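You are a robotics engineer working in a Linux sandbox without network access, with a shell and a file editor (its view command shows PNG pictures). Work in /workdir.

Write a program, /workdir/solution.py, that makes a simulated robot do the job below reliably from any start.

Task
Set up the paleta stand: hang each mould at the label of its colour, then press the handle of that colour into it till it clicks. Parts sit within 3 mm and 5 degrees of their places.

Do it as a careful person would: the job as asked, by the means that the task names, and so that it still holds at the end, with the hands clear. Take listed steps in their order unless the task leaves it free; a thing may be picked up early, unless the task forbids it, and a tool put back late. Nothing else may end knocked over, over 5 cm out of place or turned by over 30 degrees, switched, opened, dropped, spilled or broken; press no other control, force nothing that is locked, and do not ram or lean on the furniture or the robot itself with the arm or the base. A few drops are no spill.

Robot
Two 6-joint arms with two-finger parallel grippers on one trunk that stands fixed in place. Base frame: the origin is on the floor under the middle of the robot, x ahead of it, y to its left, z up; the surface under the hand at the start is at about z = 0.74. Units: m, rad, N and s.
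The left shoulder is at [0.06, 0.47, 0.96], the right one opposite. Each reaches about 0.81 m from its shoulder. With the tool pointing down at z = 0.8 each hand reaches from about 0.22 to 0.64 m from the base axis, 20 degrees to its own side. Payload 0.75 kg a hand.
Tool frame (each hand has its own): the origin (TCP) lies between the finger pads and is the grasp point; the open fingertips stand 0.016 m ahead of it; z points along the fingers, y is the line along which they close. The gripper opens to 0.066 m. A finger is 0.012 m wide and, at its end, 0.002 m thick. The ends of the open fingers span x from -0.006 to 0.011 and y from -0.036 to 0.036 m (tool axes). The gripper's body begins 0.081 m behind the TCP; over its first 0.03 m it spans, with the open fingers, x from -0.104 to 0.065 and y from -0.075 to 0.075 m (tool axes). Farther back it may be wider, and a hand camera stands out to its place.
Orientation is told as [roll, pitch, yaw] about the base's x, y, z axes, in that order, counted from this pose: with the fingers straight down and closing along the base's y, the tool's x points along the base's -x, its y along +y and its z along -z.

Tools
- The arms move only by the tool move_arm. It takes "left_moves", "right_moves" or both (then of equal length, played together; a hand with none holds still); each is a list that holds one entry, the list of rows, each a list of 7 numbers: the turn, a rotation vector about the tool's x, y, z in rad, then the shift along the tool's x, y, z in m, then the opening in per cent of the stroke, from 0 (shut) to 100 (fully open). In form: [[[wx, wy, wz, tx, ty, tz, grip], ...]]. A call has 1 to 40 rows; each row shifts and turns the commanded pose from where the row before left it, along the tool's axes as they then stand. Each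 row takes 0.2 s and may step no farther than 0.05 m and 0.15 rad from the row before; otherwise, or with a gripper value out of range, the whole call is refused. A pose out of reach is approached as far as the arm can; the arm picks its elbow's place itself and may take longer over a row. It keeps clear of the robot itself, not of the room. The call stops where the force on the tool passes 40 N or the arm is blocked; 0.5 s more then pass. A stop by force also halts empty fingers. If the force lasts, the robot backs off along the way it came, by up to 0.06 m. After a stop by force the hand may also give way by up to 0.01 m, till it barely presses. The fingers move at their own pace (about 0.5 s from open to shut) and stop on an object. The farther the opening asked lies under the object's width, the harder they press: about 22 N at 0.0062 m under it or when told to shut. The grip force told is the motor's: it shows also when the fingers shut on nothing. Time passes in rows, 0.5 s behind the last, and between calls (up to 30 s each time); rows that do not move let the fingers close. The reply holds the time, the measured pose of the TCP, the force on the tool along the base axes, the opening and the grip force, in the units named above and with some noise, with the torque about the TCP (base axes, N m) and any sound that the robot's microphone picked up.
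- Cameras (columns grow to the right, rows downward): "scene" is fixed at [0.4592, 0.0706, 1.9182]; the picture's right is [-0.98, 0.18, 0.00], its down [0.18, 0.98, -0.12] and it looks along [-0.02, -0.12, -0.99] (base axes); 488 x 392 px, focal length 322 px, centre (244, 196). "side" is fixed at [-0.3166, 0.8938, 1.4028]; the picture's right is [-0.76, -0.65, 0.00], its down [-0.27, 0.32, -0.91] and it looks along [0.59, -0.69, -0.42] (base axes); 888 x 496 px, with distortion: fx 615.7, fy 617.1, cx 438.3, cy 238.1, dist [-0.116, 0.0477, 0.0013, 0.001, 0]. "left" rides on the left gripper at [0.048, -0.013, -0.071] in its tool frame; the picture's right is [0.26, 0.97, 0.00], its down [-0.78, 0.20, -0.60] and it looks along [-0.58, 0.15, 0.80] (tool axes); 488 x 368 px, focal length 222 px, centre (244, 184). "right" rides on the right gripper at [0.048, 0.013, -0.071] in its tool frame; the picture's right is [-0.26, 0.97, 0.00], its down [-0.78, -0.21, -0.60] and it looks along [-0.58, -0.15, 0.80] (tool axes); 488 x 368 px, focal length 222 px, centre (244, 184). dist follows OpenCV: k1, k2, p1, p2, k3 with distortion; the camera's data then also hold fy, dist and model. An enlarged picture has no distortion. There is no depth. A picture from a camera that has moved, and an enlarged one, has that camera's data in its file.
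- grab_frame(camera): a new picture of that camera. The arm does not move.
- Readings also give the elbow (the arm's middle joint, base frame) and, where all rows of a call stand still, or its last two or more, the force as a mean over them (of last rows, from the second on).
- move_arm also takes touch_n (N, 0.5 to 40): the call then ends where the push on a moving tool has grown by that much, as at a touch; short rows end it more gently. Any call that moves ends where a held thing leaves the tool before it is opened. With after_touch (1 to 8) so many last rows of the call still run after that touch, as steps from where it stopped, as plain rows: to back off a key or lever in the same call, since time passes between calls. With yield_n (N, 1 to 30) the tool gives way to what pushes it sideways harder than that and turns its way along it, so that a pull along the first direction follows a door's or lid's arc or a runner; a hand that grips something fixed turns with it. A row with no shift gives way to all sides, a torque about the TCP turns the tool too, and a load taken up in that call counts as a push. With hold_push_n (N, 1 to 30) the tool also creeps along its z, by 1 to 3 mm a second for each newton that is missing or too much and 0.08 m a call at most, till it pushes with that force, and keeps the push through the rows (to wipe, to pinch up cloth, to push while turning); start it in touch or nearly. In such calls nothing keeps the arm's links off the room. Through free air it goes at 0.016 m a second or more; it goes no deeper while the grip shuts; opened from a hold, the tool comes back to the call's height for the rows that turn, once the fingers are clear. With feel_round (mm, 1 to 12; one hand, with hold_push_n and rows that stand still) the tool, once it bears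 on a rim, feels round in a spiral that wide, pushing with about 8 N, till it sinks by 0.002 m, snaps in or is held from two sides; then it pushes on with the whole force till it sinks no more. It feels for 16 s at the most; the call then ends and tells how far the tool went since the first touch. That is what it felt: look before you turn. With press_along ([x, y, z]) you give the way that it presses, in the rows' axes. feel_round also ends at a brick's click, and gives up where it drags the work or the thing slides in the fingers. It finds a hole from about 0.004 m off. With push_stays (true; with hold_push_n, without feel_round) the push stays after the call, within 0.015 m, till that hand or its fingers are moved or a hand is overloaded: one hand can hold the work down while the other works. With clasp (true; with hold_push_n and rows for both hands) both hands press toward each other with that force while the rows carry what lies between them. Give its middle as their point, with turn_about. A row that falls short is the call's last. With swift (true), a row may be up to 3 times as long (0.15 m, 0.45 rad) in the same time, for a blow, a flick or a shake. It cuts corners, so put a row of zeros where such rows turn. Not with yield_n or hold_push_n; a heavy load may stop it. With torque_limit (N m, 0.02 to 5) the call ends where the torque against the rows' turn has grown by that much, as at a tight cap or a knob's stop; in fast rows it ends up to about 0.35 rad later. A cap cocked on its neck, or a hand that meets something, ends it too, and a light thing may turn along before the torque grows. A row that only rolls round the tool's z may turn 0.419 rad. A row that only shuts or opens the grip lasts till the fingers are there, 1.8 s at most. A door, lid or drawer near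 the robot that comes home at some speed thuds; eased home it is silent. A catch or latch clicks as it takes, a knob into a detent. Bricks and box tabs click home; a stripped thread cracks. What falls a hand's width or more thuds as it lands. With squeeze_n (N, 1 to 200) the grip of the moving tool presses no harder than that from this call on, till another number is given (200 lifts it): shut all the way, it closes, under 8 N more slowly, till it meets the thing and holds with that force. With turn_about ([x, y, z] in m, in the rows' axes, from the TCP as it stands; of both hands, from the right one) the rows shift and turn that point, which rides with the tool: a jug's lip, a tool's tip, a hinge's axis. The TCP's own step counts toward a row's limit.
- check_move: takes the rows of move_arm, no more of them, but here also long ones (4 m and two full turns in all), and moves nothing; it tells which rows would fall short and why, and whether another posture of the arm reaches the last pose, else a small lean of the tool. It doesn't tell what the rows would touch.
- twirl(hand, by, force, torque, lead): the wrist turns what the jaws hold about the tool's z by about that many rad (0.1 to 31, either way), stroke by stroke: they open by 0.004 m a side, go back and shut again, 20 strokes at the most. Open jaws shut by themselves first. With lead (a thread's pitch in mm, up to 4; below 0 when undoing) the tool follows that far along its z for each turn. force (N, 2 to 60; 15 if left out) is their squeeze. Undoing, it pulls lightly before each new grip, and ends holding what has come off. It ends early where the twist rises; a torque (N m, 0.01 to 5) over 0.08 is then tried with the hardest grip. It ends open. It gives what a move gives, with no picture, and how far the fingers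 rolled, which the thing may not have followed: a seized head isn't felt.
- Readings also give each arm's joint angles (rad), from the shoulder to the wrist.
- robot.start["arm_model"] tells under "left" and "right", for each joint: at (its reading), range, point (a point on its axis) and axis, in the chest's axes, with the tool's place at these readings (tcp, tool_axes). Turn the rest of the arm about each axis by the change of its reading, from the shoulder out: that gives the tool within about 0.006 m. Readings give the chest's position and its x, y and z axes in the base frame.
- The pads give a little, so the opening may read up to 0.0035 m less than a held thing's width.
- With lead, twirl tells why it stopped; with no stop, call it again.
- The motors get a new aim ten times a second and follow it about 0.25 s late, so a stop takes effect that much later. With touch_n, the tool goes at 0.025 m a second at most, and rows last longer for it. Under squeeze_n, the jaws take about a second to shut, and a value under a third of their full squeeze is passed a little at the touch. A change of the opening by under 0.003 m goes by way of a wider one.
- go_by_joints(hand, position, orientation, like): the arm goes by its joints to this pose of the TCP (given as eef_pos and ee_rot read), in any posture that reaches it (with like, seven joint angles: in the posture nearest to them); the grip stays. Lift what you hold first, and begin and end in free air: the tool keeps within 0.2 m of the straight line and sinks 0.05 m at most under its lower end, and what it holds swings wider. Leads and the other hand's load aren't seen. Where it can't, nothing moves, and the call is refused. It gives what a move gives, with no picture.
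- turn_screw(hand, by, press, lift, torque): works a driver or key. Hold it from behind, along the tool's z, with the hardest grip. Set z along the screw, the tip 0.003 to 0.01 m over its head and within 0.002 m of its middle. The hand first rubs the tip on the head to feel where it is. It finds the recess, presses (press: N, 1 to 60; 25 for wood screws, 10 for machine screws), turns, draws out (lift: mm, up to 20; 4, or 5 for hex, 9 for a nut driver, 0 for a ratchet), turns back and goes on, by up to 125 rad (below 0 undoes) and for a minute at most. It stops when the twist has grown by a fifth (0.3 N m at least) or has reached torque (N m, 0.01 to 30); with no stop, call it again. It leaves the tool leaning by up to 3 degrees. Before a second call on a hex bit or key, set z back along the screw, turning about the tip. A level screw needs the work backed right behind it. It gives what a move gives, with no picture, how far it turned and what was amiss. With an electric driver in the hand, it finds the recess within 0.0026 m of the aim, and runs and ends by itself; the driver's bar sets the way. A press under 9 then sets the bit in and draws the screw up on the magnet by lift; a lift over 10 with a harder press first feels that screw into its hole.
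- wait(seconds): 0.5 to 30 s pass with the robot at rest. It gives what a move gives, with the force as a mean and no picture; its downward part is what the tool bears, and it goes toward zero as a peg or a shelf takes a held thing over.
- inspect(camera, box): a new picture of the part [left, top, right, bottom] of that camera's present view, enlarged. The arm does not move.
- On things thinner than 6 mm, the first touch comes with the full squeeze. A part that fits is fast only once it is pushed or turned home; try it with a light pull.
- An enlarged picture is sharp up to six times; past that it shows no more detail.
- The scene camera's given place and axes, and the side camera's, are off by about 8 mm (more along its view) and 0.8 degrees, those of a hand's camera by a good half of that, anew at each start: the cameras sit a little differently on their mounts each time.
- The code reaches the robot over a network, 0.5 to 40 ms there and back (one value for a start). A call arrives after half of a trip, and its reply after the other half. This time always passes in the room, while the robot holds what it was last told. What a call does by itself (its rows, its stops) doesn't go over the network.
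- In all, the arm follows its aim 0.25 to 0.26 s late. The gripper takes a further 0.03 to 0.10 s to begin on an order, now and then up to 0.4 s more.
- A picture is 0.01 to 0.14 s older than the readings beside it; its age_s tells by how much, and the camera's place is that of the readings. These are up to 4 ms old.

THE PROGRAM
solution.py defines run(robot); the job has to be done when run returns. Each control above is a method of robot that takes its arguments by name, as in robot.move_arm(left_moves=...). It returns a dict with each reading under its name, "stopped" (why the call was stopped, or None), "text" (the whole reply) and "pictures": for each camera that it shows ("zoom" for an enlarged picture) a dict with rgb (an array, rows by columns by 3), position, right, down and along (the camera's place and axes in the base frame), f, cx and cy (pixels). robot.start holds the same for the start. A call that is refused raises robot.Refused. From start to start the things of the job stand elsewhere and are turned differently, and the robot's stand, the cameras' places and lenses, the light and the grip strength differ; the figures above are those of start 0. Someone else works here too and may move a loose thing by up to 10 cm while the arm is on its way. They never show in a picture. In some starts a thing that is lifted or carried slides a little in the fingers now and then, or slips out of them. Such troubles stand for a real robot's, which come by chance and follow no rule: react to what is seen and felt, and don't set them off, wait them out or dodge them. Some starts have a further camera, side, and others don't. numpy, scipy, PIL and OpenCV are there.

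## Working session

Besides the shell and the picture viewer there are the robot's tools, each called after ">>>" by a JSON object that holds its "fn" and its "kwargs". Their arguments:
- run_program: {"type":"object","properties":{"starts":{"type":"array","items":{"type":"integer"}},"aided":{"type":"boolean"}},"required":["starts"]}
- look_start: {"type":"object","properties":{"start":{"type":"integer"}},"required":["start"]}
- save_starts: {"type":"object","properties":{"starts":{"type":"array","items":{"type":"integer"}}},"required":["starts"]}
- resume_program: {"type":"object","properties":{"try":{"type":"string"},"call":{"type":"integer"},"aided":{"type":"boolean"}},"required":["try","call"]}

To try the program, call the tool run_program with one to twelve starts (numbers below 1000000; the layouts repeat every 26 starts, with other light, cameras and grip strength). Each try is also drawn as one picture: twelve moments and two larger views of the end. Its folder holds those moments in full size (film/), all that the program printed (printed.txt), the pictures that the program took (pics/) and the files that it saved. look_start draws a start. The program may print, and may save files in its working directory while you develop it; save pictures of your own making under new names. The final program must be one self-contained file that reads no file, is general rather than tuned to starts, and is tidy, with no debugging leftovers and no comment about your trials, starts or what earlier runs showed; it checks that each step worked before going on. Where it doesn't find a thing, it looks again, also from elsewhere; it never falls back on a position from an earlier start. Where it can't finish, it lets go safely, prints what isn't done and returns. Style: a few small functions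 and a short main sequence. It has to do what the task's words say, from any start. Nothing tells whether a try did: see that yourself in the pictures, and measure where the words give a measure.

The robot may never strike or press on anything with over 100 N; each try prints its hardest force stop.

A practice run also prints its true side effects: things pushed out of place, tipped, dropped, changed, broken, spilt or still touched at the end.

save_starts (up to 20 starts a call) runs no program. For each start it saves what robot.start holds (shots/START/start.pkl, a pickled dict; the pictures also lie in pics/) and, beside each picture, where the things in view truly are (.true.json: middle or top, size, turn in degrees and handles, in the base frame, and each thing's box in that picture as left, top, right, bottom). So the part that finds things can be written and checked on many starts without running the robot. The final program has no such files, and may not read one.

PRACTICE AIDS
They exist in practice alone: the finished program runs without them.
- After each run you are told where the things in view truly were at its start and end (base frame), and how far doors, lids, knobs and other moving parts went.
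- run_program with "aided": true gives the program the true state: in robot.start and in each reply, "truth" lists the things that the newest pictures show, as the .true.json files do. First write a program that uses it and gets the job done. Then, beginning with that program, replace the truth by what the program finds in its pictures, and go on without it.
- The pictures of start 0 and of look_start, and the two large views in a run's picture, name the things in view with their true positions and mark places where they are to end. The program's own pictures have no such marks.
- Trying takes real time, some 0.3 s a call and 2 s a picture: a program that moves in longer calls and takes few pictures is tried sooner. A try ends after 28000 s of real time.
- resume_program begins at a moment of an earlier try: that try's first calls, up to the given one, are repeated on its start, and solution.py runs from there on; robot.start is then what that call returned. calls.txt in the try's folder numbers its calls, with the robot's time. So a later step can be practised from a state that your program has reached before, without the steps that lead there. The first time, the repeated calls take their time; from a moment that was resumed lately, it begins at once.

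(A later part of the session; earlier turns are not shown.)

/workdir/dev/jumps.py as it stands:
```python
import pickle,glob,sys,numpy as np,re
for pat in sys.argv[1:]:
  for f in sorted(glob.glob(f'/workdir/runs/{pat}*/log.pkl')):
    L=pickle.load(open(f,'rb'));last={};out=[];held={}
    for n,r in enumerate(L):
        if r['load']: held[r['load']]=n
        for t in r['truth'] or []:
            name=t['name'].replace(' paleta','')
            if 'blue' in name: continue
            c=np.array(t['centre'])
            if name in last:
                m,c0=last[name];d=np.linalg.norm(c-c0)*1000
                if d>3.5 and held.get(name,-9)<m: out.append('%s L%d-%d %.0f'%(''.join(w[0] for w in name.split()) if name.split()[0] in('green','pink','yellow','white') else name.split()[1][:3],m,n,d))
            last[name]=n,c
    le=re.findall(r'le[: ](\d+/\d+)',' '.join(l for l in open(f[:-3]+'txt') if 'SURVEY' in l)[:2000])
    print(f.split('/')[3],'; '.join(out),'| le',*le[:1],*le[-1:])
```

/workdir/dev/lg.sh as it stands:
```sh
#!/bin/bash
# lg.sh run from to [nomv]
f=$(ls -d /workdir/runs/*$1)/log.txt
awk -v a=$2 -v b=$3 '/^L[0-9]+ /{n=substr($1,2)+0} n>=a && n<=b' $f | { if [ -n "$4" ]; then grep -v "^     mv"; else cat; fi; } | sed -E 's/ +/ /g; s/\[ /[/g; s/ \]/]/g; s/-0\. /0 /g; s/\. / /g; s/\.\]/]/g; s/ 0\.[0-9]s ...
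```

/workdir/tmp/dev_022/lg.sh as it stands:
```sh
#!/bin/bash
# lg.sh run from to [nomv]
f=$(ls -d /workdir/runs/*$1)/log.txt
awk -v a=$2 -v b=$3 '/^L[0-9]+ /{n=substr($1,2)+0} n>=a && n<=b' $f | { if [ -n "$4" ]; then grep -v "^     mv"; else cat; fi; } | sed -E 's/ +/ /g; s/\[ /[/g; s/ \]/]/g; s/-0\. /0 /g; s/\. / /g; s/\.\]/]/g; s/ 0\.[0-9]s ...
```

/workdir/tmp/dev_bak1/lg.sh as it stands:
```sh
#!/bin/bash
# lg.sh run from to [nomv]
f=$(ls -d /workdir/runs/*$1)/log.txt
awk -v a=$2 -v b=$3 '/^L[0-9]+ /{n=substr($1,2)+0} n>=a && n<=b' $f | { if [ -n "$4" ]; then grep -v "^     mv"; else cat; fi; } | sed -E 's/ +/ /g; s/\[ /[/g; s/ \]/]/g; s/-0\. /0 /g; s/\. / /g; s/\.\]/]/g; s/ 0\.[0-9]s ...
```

>>> {"fn": "run_program", "kwargs": {"starts": [13,14,15,16,17,18,19,20,21,22], "aided": true}}

```text
start 13: the program ran to its end; ended at 471 s after 407 calls; force stops 0; side effects: none; picture: runs/025_start13/film.png
truly, at the start (base frame, m): paleta stand middle [0.551, -0.01, 0.779], turned 92.0 degrees; green paleta mould middle [0.481, 0.3, 0.765], turned -95.0 degrees; pink paleta mould middle [0.492, 0.443, 0.765], turned -95.0 degrees; yellow paleta mould middle [0.475, 0.228, 0.765], turned -95.0 degrees; white paleta mould middle [0.486, 0.371, 0.765], turned -95.0 degrees; green paleta handle middle [0.388, -0.477, 0.758], turned 146.0 degrees; pink paleta handle middle [0.564, -0.449, 0.758], turned 84.0 degrees; yellow paleta handle middle [0.362, -0.374, 0.758], turned 167.0 degrees; white paleta handle middle [0.516, -0.25, 0.816], turned -93.0 degrees; handle holder middle [0.474, -0.293, 0.78], turned -93.0 degrees
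truly, at the end (base frame, m): paleta stand middle [0.551, -0.01, 0.779], turned 92.0 degrees; green paleta mould middle [0.556, -0.114, 0.796], turned 93.0 degrees; pink paleta mould middle [0.553, -0.044, 0.796], turned 93.0 degrees; yellow paleta mould middle [0.55, 0.026, 0.796], turned 93.0 degrees; white paleta mould middle [0.547, 0.095, 0.796], turned 93.0 degrees; green paleta handle middle [0.556, -0.114, 0.831], turned -87.0 degrees; pink paleta handle middle [0.553, -0.044, 0.831], turned 93.0 degrees; yellow paleta handle middle [0.55, 0.026, 0.831], turned -87.0 degrees; white paleta handle middle [0.547, 0.095, 0.831], turned -87.0 degrees
L47 the left arm was stopped: stopped in row 3 (left hand): the held thing left the tool; the 
gml-7> gmr-0 yml-2 wml-5 pml-8> pml-8> pmr-4 ghr-4 phr-8> phr-3 yhr-4 whr-3> whl1 | looks 124 cpu 100 real 876

start 14: the program ran to its end; ended at 510 s after 442 calls; force stops 0; side effects: none; picture: runs/025_start14/film.png
truly, at the start (base frame, m): paleta stand middle [0.529, -0.142, 0.779], turned -85.0 degrees; green paleta mould middle [0.517, 0.142, 0.765], turned -92.0 degrees; pink paleta mould middle [0.522, 0.286, 0.765], turned -92.0 degrees; yellow paleta mould middle [0.515, 0.07, 0.765], turned -92.0 degrees; white paleta mould middle [0.52, 0.214, 0.765], turned -92.0 degrees; green paleta handle middle [0.517, -0.571, 0.796], turned -160.0 degrees; pink paleta handle middle [0.603, -0.455, 0.753], turned -121.0 degrees; yellow paleta handle middle [0.378, -0.425, 0.796], turned -59.0 degrees; white paleta handle middle [0.552, -0.352, 0.758], turned 4.0 degrees; handle holder middle [0.486, -0.471, 0.78], turned -65.0 degrees; mould board middle [0.519, 0.178, 0.748], turned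 -92.0 degrees; paleta leaflet middle [0.76, -0.148, 0.873], turned -103.0 degrees
truly, at the end (base frame, m): paleta stand middle [0.529, -0.141, 0.779], turned -85.0 degrees; green paleta mould middle [0.519, -0.036, 0.796], turned 96.0 degrees; pink paleta mould middle [0.526, -0.106, 0.796], turned 95.0 degrees; yellow paleta mould middle [0.533, -0.176, 0.796], turned 96.0 degrees; white paleta mould middle [0.54, -0.245, 0.796], turned 95.0 degrees; green paleta handle middle [0.519, -0.036, 0.831], turned -84.0 degrees; pink paleta handle middle [0.526, -0.106, 0.831], turned 96.0 degrees; yellow paleta handle middle [0.533, -0.176, 0.831], turned -84.0 degrees; white paleta handle middle [0.54, -0.245, 0.831], turned 96.0 degrees
gml-7> gmr-1 yml-5> ymr-0 wml-10> wmr-4 pml-8> pmr-4 ghr2 yhr2 whr-8> whr-3 phr-10> phr-2 | looks 138 cpu 92 real 908

start 15: the program ran to its end; ended at 403 s after 406 calls; force stops 0; side effects: none; picture: runs/025_start15/film.png
truly, at the start (base frame, m): paleta stand middle [0.408, -0.116, 0.779], turned -115.0 degrees; green paleta mould middle [0.418, 0.196, 0.765], turned -91.0 degrees; pink paleta mould middle [0.421, 0.339, 0.765], turned -91.0 degrees; yellow paleta mould middle [0.417, 0.124, 0.765], turned -91.0 degrees; white paleta mould middle [0.419, 0.268, 0.765], turned -91.0 degrees; green paleta handle middle [0.338, -0.47, 0.816], turned -93.0 degrees; pink paleta handle middle [0.498, -0.454, 0.756], turned -114.0 degrees; yellow paleta handle middle [0.343, -0.381, 0.816], turned -93.0 degrees; white paleta handle middle [0.546, -0.305, 0.758], turned -18.0 degrees; mould board middle [0.419, 0.232, 0.748], turned -91.0 degrees; paleta leaflet middle [0.66, -0.061, 0.873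], turned -87.0 degrees; handle holder middle [0.38, -0.428, 0.78], turned -93.0 degrees
truly, at the end (base frame, m): paleta stand middle [0.408, -0.116, 0.779], turned -115.0 degrees; green paleta mould middle [0.452, -0.02, 0.796], turned 65.0 degrees; pink paleta mould middle [0.423, -0.084, 0.796], turned 65.0 degrees; yellow paleta mould middle [0.393, -0.147, 0.796], turned 66.0 degrees; white paleta mould middle [0.364, -0.211, 0.796], turned -115.0 degrees; green paleta handle middle [0.452, -0.02, 0.831], turned -115.0 degrees; pink paleta handle middle [0.423, -0.084, 0.831], turned 65.0 degrees; yellow paleta handle middle [0.393, -0.147, 0.831], turned -114.0 degrees; white paleta handle middle [0.364, -0.211, 0.831], turned 65.0 degrees; handle holder middle [0.38, -0.428, 0.78], turned -93.0 degrees
gml-3 pml-6 yml-5 yml-6 wml-7> wmr-3 ghr2 phr-7> phr1 yhr2 whr-9> whr1 | looks 127 cpu 71 real 760

start 16: the program ran to its end; ended at 496 s after 414 calls; force stops 0; side effects: none; picture: runs/025_start16/film.png
truly, at the start (base frame, m): paleta stand middle [0.546, -0.157, 0.779], turned -88.0 degrees; green paleta mould middle [0.486, 0.142, 0.765], turned -95.0 degrees; pink paleta mould middle [0.498, 0.285, 0.765], turned -95.0 degrees; yellow paleta mould middle [0.48, 0.07, 0.765], turned -95.0 degrees; white paleta mould middle [0.492, 0.213, 0.765], turned -95.0 degrees; green paleta handle middle [0.434, -0.485, 0.816], turned -87.0 degrees; pink paleta handle middle [0.619, -0.517, 0.758], turned 172.0 degrees; yellow paleta handle middle [0.462, -0.281, 0.757], turned 112.0 degrees; white paleta handle middle [0.624, -0.426, 0.753], turned -72.0 degrees; mould board middle [0.489, 0.178, 0.748], turned -95.0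 degrees; handle holder middle [0.471, -0.438, 0.78], turned -87.0 degrees
truly, at the end (base frame, m): paleta stand middle [0.546, -0.157, 0.779], turned -88.0 degrees; green paleta mould middle [0.544, -0.051, 0.796], turned 92.0 degrees; pink paleta mould middle [0.546, -0.122, 0.796], turned 92.0 degrees; yellow paleta mould middle [0.548, -0.192, 0.796], turned 92.0 degrees; white paleta mould middle [0.55, -0.262, 0.796], turned 92.0 degrees; green paleta handle middle [0.544, -0.051, 0.831], turned 91.0 degrees; pink paleta handle middle [0.546, -0.122, 0.831], turned -88.0 degrees; yellow paleta handle middle [0.548, -0.192, 0.831], turned 92.0 degrees; white paleta handle middle [0.55, -0.262, 0.831], turned -88.0 degrees
gml-8> gmr-0 yml-5> ymr-0 pml-10> pmr-3 wml-8> wmr-4 ghr1 phr-3 yhr-8> yhr-1 whr-5 | looks 129 cpu 86 real 897

start 17: the program ran to its end; ended at 525 s after 402 calls; force stops 0; side effects: pop mould pink on the floor; picture: runs/025_start17/film.png
truly, at the start (base frame, m): paleta stand middle [0.439, 0.003, 0.779], turned -95.0 degrees; green paleta mould middle [0.405, 0.295, 0.765], turned -91.0 degrees; pink paleta mould middle [0.409, 0.439, 0.765], turned -91.0 degrees; yellow paleta mould middle [0.404, 0.223, 0.765], turned -91.0 degrees; white paleta mould middle [0.407, 0.367, 0.765], turned -91.0 degrees; green paleta handle middle [0.472, -0.574, 0.758], turned -146.0 degrees; pink paleta handle middle [0.555, -0.297, 0.758], turned -24.0 degrees; yellow paleta handle middle [0.331, -0.18, 0.758], turned -152.0 degrees; white paleta handle middle [0.493, -0.283, 0.758], turned -23.0 degrees; mould board middle [0.406, 0.331, 0.748], turned -91.0 degrees; handle holder middle [0.375, -0.293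, 0.78], turned -79.0 degrees; paleta leaflet middle [0.672, -0.024, 0.873], turned -104.0 degrees
truly, at the end (base frame, m): paleta stand middle [0.439, 0.003, 0.779], turned -95.0 degrees; green paleta mould middle [0.447, 0.108, 0.796], turned 85.0 degrees; pink paleta mould middle [0.893, 0.886, 0.013], turned -96.0 degrees; yellow paleta mould middle [0.436, -0.031, 0.796], turned 85.0 degrees; white paleta mould middle [0.43, -0.102, 0.796], turned 85.0 degrees; green paleta handle middle [0.472, -0.574, 0.758], turned -146.0 degrees; pink paleta handle middle [0.555, -0.297, 0.758], turned -24.0 degrees; yellow paleta handle middle [0.331, -0.18, 0.758], turned -152.0 degrees; white paleta handle middle [0.493, -0.283, 0.758], turned -23.0 degrees; handle holder middle [0.375, -0.293, 0.78], turned -79.0 degrees; paleta leaflet middle [0.672, -0.024, 0.873], turned -104.0 degrees; mould board middle [0.406, 0.331, 0.748], turned -91.0 degrees
L24 the pink mould is not seen in the hand
L33 the left hand does not get into place
L35 the left arm was stopped: stopped in row 14 (left hand): the held thing left the tool; the
L75 the pink mould is not where it was
L84 the pink mould is not to be seen
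L91 the right arm finds no free way
L100 the pink mould is not to be seen
L109 the pink mould is not to be seen
L118 the pink mould is not to be seen
L127 the pink mould is not to be seen
ion.py", line 1639, in run
    print(trouble)
    ~~~~~^^^^^^^^^
  File "solution.py", line 1652, in print
    if STATE['n']>=10 and isinstance(a[0],Exception): raise RuntimeError('too many')
                                                      ^^^^^^^^^^^^^^^^^^^^^^^^^^^^^^
RuntimeError: too many

gml-4 pml-8 yml-1 wml-8> wmr-4 pml-1 | looks 127 cpu 87 real 909

start 18: the program ran to its end; ended at 479 s after 403 calls; force stops 0; side effects: none; picture: runs/025_start18/film.png
truly, at the start (base frame, m): paleta stand middle [0.383, -0.163, 0.779], turned -64.0 degrees; green paleta mould middle [0.379, 0.14, 0.765], turned -68.0 degrees; pink paleta mould middle [0.325, 0.274, 0.765], turned -68.0 degrees; yellow paleta mould middle [0.406, 0.073, 0.765], turned -68.0 degrees; white paleta mould middle [0.352, 0.207, 0.765], turned -68.0 degrees; green paleta handle middle [0.291, -0.515, 0.816], turned -95.0 degrees; pink paleta handle middle [0.457, -0.55, 0.756], turned -8.0 degrees; yellow paleta handle middle [0.299, -0.426, 0.816], turned -95.0 degrees; white paleta handle middle [0.449, -0.455, 0.756], turned 136.0 degrees; mould board middle [0.366, 0.174, 0.748], turned -68.0 degrees; handle holder middle [0.335, -0.474, 0.78], turned -95.0 degrees; paleta leaflet middle [0.637, -0.164, 0.873], turned -90.0 degrees
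truly, at the end (base frame, m): paleta stand middle [0.383, -0.163, 0.779], turned -64.0 degrees; green paleta mould middle [0.336, -0.07, 0.796], turned 116.0 degrees; pink paleta mould middle [0.368, -0.131, 0.796], turned 116.0 degrees; yellow paleta mould middle [0.398, -0.195, 0.796], turned 116.0 degrees; white paleta mould middle [0.429, -0.258, 0.796], turned 116.0 degrees; green paleta handle middle [0.336, -0.07, 0.831], turned -64.0 degrees; pink paleta handle middle [0.368, -0.131, 0.831], turned -64.0 degrees; yellow paleta handle middle [0.398, -0.195, 0.831], turned -64.0 degrees; white paleta handle middle [0.429, -0.258, 0.831], turned 116.0 degrees; handle holder middle [0.335, -0.474, 0.78], turned -95.0 degrees; folded blue t-shirt middle [0.393, 0.548, 0.771], turned -89.0 degrees; folded blue t-shirt middle [0.397, 0.541, 0.75], turned -91.0 degrees
L63 the white handle is not where it seemed to be
ymr-6 gmr-11> gmr-1 pml-15> pmr-6 wml-17> wmr-8 ghr2 phr-3 yhr2 whr-7> whr1 | looks 123 cpu 112 real 912

start 19: the program ran to its end; ended at 450 s after 404 calls; force stops 0; side effects: none; picture: runs/025_start19/film.png
truly, at the start (base frame, m): paleta stand middle [0.45, 0.013, 0.779], turned -85.0 degrees; green paleta mould middle [0.387, 0.301, 0.765], turned -82.0 degrees; pink paleta mould middle [0.367, 0.444, 0.765], turned -82.0 degrees; yellow paleta mould middle [0.397, 0.23, 0.765], turned -82.0 degrees; white paleta mould middle [0.377, 0.373, 0.765], turned -82.0 degrees; green paleta handle middle [0.269, -0.323, 0.756], turned -131.0 degrees; pink paleta handle middle [0.415, -0.396, 0.796], turned -19.0 degrees; yellow paleta handle middle [0.297, -0.206, 0.796], turned 36.0 degrees; white paleta handle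 middle [0.496, -0.258, 0.756], turned -57.0 degrees; handle holder middle [0.379, -0.296, 0.78], turned -82.0 degrees; paleta leaflet middle [0.679, 0.028, 0.873], turned -95.0 degrees; mould board middle [0.382, 0.337, 0.748], turned -82.0 degrees
truly, at the end (base frame, m): paleta stand middle [0.45, 0.013, 0.779], turned -85.0 degrees; green paleta mould middle [0.441, 0.117, 0.796], turned 95.0 degrees; pink paleta mould middle [0.446, 0.049, 0.796], turned 95.0 degrees; yellow paleta mould middle [0.452, -0.021, 0.796], turned 95.0 degrees; white paleta mould middle [0.459, -0.091, 0.796], turned 95.0 degrees; green paleta handle middle [0.441, 0.117, 0.831], turned -85.0 degrees; pink paleta handle middle [0.446, 0.049, 0.831], turned 95.0 degrees; yellow paleta handle middle [0.452, -0.021, 0.831], turned -85.0 degrees; white paleta handle middle [0.459, -0.091, 0.831], turned -85.0 degrees
L112 the green handle is not seen in the hand
gml-4 yml-1 pml-9> pml-3 wml-7> wmr-3 phr1 yhr2 whr-7> whr1 ghr-11> ghl-1 ghl-2 | looks 125 cpu 94 real 839

start 20: the program ran to its end; ended at 448 s after 416 calls; force stops 1, the hardest at 40 N; side effects: none; picture: runs/025_start20/film.png
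truly, at the start (base frame, m): paleta stand middle [0.548, -0.041, 0.779], turned -93.0 degrees; green paleta mould middle [0.511, 0.25, 0.765], turned -87.0 degrees; pink paleta mould middle [0.503, 0.394, 0.765], turned -87.0 degrees; yellow paleta mould middle [0.514, 0.178, 0.765], turned -87.0 degrees; white paleta mould middle [0.507, 0.322, 0.765], turned -87.0 degrees; green paleta handle middle [0.442, -0.44, 0.796], turned 109.0 degrees; pink paleta handle middle [0.596, -0.455, 0.764], turned -83.0 degrees; yellow paleta handle middle [0.372, -0.364, 0.758], turned -16.0 degrees; white paleta handle middle [0.573, -0.211, 0.763], turned 168.0 degrees; mould board middle [0.509, 0.286, 0.748], turned -87.0 degrees
truly, at the end (base frame, m): paleta stand middle [0.548, -0.041, 0.779], turned -93.0 degrees; green paleta mould middle [0.553, 0.063, 0.796], turned 87.0 degrees; pink paleta mould middle [0.551, -0.005, 0.796], turned 87.0 degrees; yellow paleta mould middle [0.545, -0.075, 0.796], turned 87.0 degrees; white paleta mould middle [0.541, -0.145, 0.796], turned 87.0 degrees; green paleta handle middle [0.553, 0.063, 0.831], turned -93.0 degrees; pink paleta handle middle [0.551, -0.005, 0.831], turned 87.0 degrees; yellow paleta handle middle [0.545, -0.075, 0.831], turned 87.0 degrees; white paleta handle middle [0.572, -0.211, 0.762], turned 169.0 degrees
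L82 the pink handle is not where it was
L87 the right arm was stopped: stopped in row 1 (right hand): the force on the tool passed its
L106 the white handle cannot be grasped
L107 the white handle cannot be grasped
L108 the white handle cannot be grasped
L109 the white handle cannot be grasped
L110 the white handle cannot be grasped
L111 the white handle cannot be grasped
L112 the white handle cannot be grasped
L113 the white handle cannot be grasped
ion.py", line 1639, in run
    print(trouble)
    ~~~~~^^^^^^^^^
  File "solution.py", line 1652, in print
    if STATE['n']>=10 and isinstance(a[0],Exception): raise RuntimeError('too many')
                                                      ^^^^^^^^^^^^^^^^^^^^^^^^^^^^^^
RuntimeError: too many

gml-3 pml-8 yml-7> ymr-3 wml-7> wmr-3 ghr-3> ghl1 phr-2 yhr-1 phr-3 yhr-1 | looks 113 cpu 96 real 873

start 21: the program ran to its end; ended at 434 s after 387 calls; force stops 0; side effects: none; picture: runs/025_start21/film.png
truly, at the start (base frame, m): paleta stand middle [0.443, -0.167, 0.779], turned -90.0 degrees; green paleta mould middle [0.43, 0.141, 0.765], turned -73.0 degrees; pink paleta mould middle [0.389, 0.279, 0.765], turned -73.0 degrees; yellow paleta mould middle [0.451, 0.072, 0.765], turned -73.0 degrees; white paleta mould middle [0.41, 0.21, 0.765], turned -73.0 degrees; green paleta handle middle [0.258, -0.412, 0.758], turned 28.0 degrees; pink paleta handle middle [0.438, -0.495, 0.816], turned -90.0 degrees; yellow paleta handle middle [0.391, -0.324, 0.77], turned 106.0 degrees; white paleta handle middle [0.525, -0.492, 0.758], turned -160.0 degrees; handle holder middle [0.398, -0.45, 0.78], turned -90.0 degrees; mould board middle [0.42, 0.176, 0.748], turned -73.0 degrees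; paleta leaflet middle [0.669, -0.195, 0.873], turned -91.0 degrees
truly, at the end (base frame, m): paleta stand middle [0.443, -0.167, 0.779], turned -90.0 degrees; green paleta mould middle [0.443, -0.062, 0.796], turned 90.0 degrees; pink paleta mould middle [0.442, -0.132, 0.796], turned 90.0 degrees; yellow paleta mould middle [0.444, -0.202, 0.796], turned 91.0 degrees; white paleta mould middle [0.444, -0.272, 0.796], turned -90.0 degrees; green paleta handle middle [0.443, -0.062, 0.831], turned -89.0 degrees; pink paleta handle middle [0.442, -0.132, 0.831], turned -90.0 degrees; yellow paleta handle middle [0.444, -0.202, 0.831], turned 90.0 degrees; white paleta handle middle [0.444, -0.272, 0.831], turned -89.0 degrees; handle holder middle [0.398, -0.45, 0.78], turned -90.0 degrees
L34 the right arm fell short
L103 the right arm finds no free way
gml-6 ymr-2 wml-9> wmr-3 pml-8> pmr-4 wmr-5 phr2 ghr-9> ghr-2 whr-1 yhr-17> yhr1 | looks 118 cpu 94 real 824

start 22: the program ran to its end; ended at 508 s after 429 calls; force stops 0; side effects: none; picture: runs/025_start22/film.png
truly, at the start (base frame, m): paleta stand middle [0.378, -0.145, 0.779], turned -100.0 degrees; green paleta mould middle [0.351, 0.146, 0.765], turned -91.0 degrees; pink paleta mould middle [0.354, 0.29, 0.765], turned -91.0 degrees; yellow paleta mould middle [0.349, 0.074, 0.765], turned -91.0 degrees; white paleta mould middle [0.353, 0.218, 0.765], turned -91.0 degrees; green paleta handle middle [0.416, -0.598, 0.758], turned 66.0 degrees; pink paleta handle middle [0.5, -0.49, 0.758], turned 132.0 degrees; yellow paleta handle middle [0.285, -0.407, 0.816], turned -84.0 degrees; white paleta handle middle [0.474, -0.324, 0.758], turned 8.0 degrees; handle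 holder middle [0.33, -0.448, 0.78], turned -84.0 degrees; mould board middle [0.352, 0.182, 0.748], turned -91.0 degrees; paleta leaflet middle [0.631, -0.118, 0.873], turned -90.0 degrees
truly, at the end (base frame, m): paleta stand middle [0.378, -0.145, 0.779], turned -100.0 degrees; green paleta mould middle [0.398, -0.041, 0.796], turned 79.0 degrees; pink paleta mould middle [0.385, -0.11, 0.796], turned 79.0 degrees; yellow paleta mould middle [0.372, -0.18, 0.796], turned -100.0 degrees; white paleta mould middle [0.359, -0.248, 0.796], turned 80.0 degrees; green paleta handle middle [0.398, -0.041, 0.831], turned 79.0 degrees; pink paleta handle middle [0.385, -0.11, 0.831], turned 79.0 degrees; yellow paleta handle middle [0.372, -0.18, 0.831], turned -100.0 degrees; white paleta handle middle [0.359, -0.248, 0.831], turned -101.0 degrees; handle holder middle [0.329, -0.448, 0.78], turned -84.0 degrees; folded blue t-shirt middle [0.393, 0.548, 0.771], turned -89.0 degrees; folded blue t-shirt middle [0.397, 0.541, 0.75], turned -91.0 degrees
gml-7> gml-1 ymr-7> ymr-1 pml-13> pml-8 wml-22> wmr-11 ghr-5 phr-6 yhr2 whr-8> whr-5 | looks 138 cpu 125 real 938
```

```bash
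cd /workdir/dev; rm -rf ../tmp/dev_025; cp -r ../dev ../tmp/dev_025; python3 jumps.py 025 | cut -c1-250; W=175 ./lg.sh 025_start17 20 35 | grep -v "mv l *[0-9]\{1,2\} err"; grep -h "left the tool" ../runs/02[35]*/log.txt | grep " mv" | cut -c1-130
```

```text
025_start13  | le 134/134 134/134
025_start14  | le 121/121 121/121
025_start15  | le 121/121 121/121
025_start16  | le 117/117 117/117
025_start17  | le 127/127 127/127
025_start18  | le 115/115 115/115
025_start19  | le 135/135 135/135
025_start20  | le 133/133 133/133
025_start21  | le 123/123 123/123
025_start22  | le 136/136 136/136
L20 l t99 d [0 0 0 -0.3 -0.2 -0] bo:27/34 wm:42/44 pm:131/136 E[-7 8 2] tilt 90/90
L21 l t102 d [0 0 0 0 0 0] bo:32/32 wm:39/53 load:129/133 d[0.2 0 -0.4 -0.6 -0.1 -0.8] E[-7 8 2] tilt 90/90 rel[-1 0 2]
## hang
 mv l 439 err [-0.1 0.2 0.2 0.5 2.1 0.3] q [-1.18, 0.35, 1.54, 0.99, 1.03, 1.57] F [-4.2 10.7 -0.7] o54.8
L22 l t109 d [-0.2 0.2 0.5 1.2 0.7 -1.2] st:109/110 load:88/149 d[-1.4 1.1 -1.2 -4.5 -0.3 -0] E[-55 8 -32] tilt 2/70 rel[-48 1 -32]
 mv l 104 err [0.1 -0.3 -0.2 0.1 1.1 0.7] q F [-5.9 10.3 1.4] o54.8
L23 l t110 d [-0.2 -0.1 0.2 -0.8 -0.5 2.6] ph:57/65 wh:72/75 st:130/138 E[-55 10 -29] tilt 1/70 rel[-49 2 -29]
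!! the pink mould is not seen in the hand
## recover
L24 SURVEY le:127/127 st:349/387 ho:246/254 bo:339/340 gm:72/126 ym:91/93 wm:85/92 gh:112/130 ph:130/134 yh:120/128 wh:116/120
## hang
L25 l t114 d [0.2 -0.4 0 1.5 0.5 0.6] st:110/113 load:80/126 d[-0.8 -1.1 -1 -2.9 -0.1 1.4] E[-55 9 -32] tilt 1/70 rel[-49 1 -31]
 mv l 105 err [0.1 -0.2 0.1 -0.3 -0.5 1.5] q F [0.8 -3 3.2] o54.8
L26 l t116 d [-0.2 0 -0.2 -1.8 -0.6 1.2] ph:53/65 wh:69/69 st:129/138 load:72/132 d[0 -8.1 0 0.8 0 -2.7] E[-64 9 -28] tilt 8/70 rel[-58 1 -28]
L27 l t117 d [0.3 0.3 -0.1 0.9 -0.2 -3] ph:61/72 wh:66/67 st:126/132 load:74/129 d[-0.2 -19.4 0.1 -4.2 0 0.9] E[-74 12 -41] tilt 20/78 rel[-69 4 -40]
L28 l t121 d [-0.5 0.5 0 -0.5 -0.6 -1] gm:23/26 ph:62/62 st:141/141 load:61/130 d[0 -0.5 0 -0.1 0 -0.2] E[-55 11 -63] tilt 1/98 rel[-50 3 -63]
L29 l t124 d [-0.2 0.1 -0.1 0 -0.3 -0.5] ph:46/58 wh:20/21 st:98/99 load:57/111 d[0.1 29.7 -0.7 -1.9 0 1.1] E[-32 9 -60] tilt 30/99 rel[-27 1 -60]
L30 l t129 d [0.5 -0.1 0.2 0.7 2.1 -1.9] st:116/117 load:62/112 d[0 0.1 0 0.3 0 0] E[-59 10 -40] tilt 1/69 rel[-52 3 -39]
L31 l t130 d [0.1 0 0 0 0.2 -0] st:120/121 load:67/115 d[1 -6.6 0.6 3.4 0 -1.7] E[-63 11 -35] tilt 7/69 rel[-57 4 -34]
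L32 l t132 d [-0.1 0 0 -0.2 -0.6 1] ph:15/25 st:122/127 load:59/106 d[-0.2 -25.7 0.2 -2.8 0 2.5] E[-77 13 -40] tilt 26/75 rel[-71 5 -40]
!! the left hand does not get into place
## recover
L33 SURVEY le:127/127 st:349/390 ho:247/254 bo:340/340 gm:68/126 ym:92/93 wm:86/92 gh:113/130 ph:129/134 yh:119/128 wh:117/120
## lay_down
 mv l 374 err [0.1 -0.2 0.4 1 -0.4 1.7] q [-0.17, 0.66, 1.04, 0.02, 1.45, -0.95] F [3.4 -0.5 4.3] o54.8
L34 l t143 d [0.6 -0.1 -0.2 -0.2 4.1 0.2] bo:67/67 load:67/139 d[0.8 74.6 -0.5 3.7 0 3.3] E[14 30 2] tilt 10/15 rel[19 22 2]
 mv l 118 err [-0.5 8.2 10.3 -5 29.9 8.7] q [-0.5, 0.9, 1.54, 1.4, 1.28, -2.27] F [-1.7 -0.7 -0.1] o20.5 stopped in row 14 (left hand): the held thing left the tool; the comma
!! the left arm was stopped: stopped in row 14 (left hand): the held thing left the tool; the commanded pose is now the measured one
## recover
 mv l 536 err [0.7 -0.1 0.2 0.3 0.4 1] q [0.59, -0.62, 1.85, 0.01, 2.0, -0.01] F [4.5 2.5 5.2] o20.5
L35 SURVEY le:127/127 st:518/564 ho:244/254 bo:340/340 gm:67/126 [pm 53/126 m-8] ym:92/93 wm:88/92 gh:112/130 ph:130/133 yh:120/128 wh:116/120 [pm 37/113 m-26]
## pick ym l-1 w56 p45^ [397.3 230.2 765.2]
 mv l 418 err [0 0.1 0.2 0.2 1.4 -0.3] q [-1.19, -0.02, 2.38, 1.11, 0.83, -1.99] F [0.4 -1.9 4.5] o65.6 heard: thud, thud, thud, thud
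     mv l 136 err [ -0.5  -2.4 -48.9  83.3  82.6 -38. ] q [-0.86, 0.59, 1.32, -0.08, 1.19, 1.27] F [  8.6 -10.1  -0.5] o0.0 stoppe
     mv l  37 err [ 0.3  0.1 -0.1 -0.9  1.   2.2] q  F [-3.3  0.4  0.2] o0.0 stopped in row 3 (left hand): the held thing left the
     mv l 118 err [-0.5  8.2 10.3 -5.  29.9  8.7] q [-0.5, 0.9, 1.54, 1.4, 1.28, -2.27] F [-1.7 -0.7 -0.1] o20.5 stopped in row 14
     mv l   3 err [ -15.8  -29.8 -113.   154.4 -623.2 -341.5] q  F [ 1.9 -3.8  0.4] o0.0 stopped in row 1 (left hand): the held th
```

```bash
cd /workdir/dev && python3 show.py 025_start17 20 21 22 23 30 34; W=175 ./lg.sh 025_start17 15 21 | grep "##\|L21"; W=175 ./lg.sh 025_start19 108 114 1;W=175 ./lg.sh 025_start13 44 48 1
```

```text
## let_go
## pick pm l-8 w56 p52^ [402.2 446.6 766.9]
L21 l t102 d [0 0 0 0 0 0] bo:32/32 wm:39/53 load:129/133 d[0.2 0 -0.4 -0.6 -0.1 -0.8] E[-7 8 2] tilt 90/90 rel[-1 0 2]
## hang
L108 l t383 d [0 0 0 -0.1 0.5 -0] st:23/25 ho:118/144 gh:114/114 E[-9 -3 1] tilt 105/105
L109 l t386 d [0 0 0 0.3 0.1 0] ho:105/140 gh:119/119 E[-9 -3 1] tilt 105/105
L110 l t388 d [0 0 0 -0.2 -0.1 0] ho:95/129 gh:112/113 E[-9 -3 1] tilt 105/105
L111 l t390 d [0 0 0 0 0 0] st:33/39 wm:28/28 E[-8 -12 32] tilt 105/108 rel[2 -10 32]
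!! the green handle is not seen in the hand
## recover
## peek
L112 r t400 d [0 0 0 0 0 0] ho:47/71
## peek
L113 r t404 d [0 0 0 0 0 0] st:29/29
## peek
L114 r t406 d [-0.1 0.4 0.1 0.6 -0.1 -0.2] st:100/111 ho:60/90 wh:27/43
 examined gh [gh 117/128 m113]
## pick gh l-2 w24 p82^ [324.6 -110.6 757.8]
L44 l t180 d [0 0 0.1 0 0.3 0.1] bo:136/136 pm:90/90 E[-18 11 0] tilt 90/90
L45 l t182 d [0 0 0.1 -0.1 -0.1 -0.2] bo:134/134 pm:82/86 E[-17 11 0] tilt 89/90
L46 l t183 d [0 0 0 -0.1 0 -0] bo:103/105 pm:88/89 E[-17 11 0] tilt 90/90
!! the left arm was stopped: stopped in row 3 (left hand): the held thing left the tool; the commanded pose is now the measured one
## recover
L47 SURVEY le:134/134 st:358/361 ho:226/232 bo:260/317 bo:273/317 gm:100/122 [pm 102/112 m97] ym:112/121 wm:106/119 gh:127/129 ph:114/115 yh:129/129 wh:60/62
## peek
L48 l t197 d [0 0 0 0.1 0.3 0.2] bo:170/170 pm:88/89 E[-18 11 1] tilt 90/90
 examined pm pm:88/89
## pick pm l-8 w56 p112^> [472.6 454.4 765.6]
```

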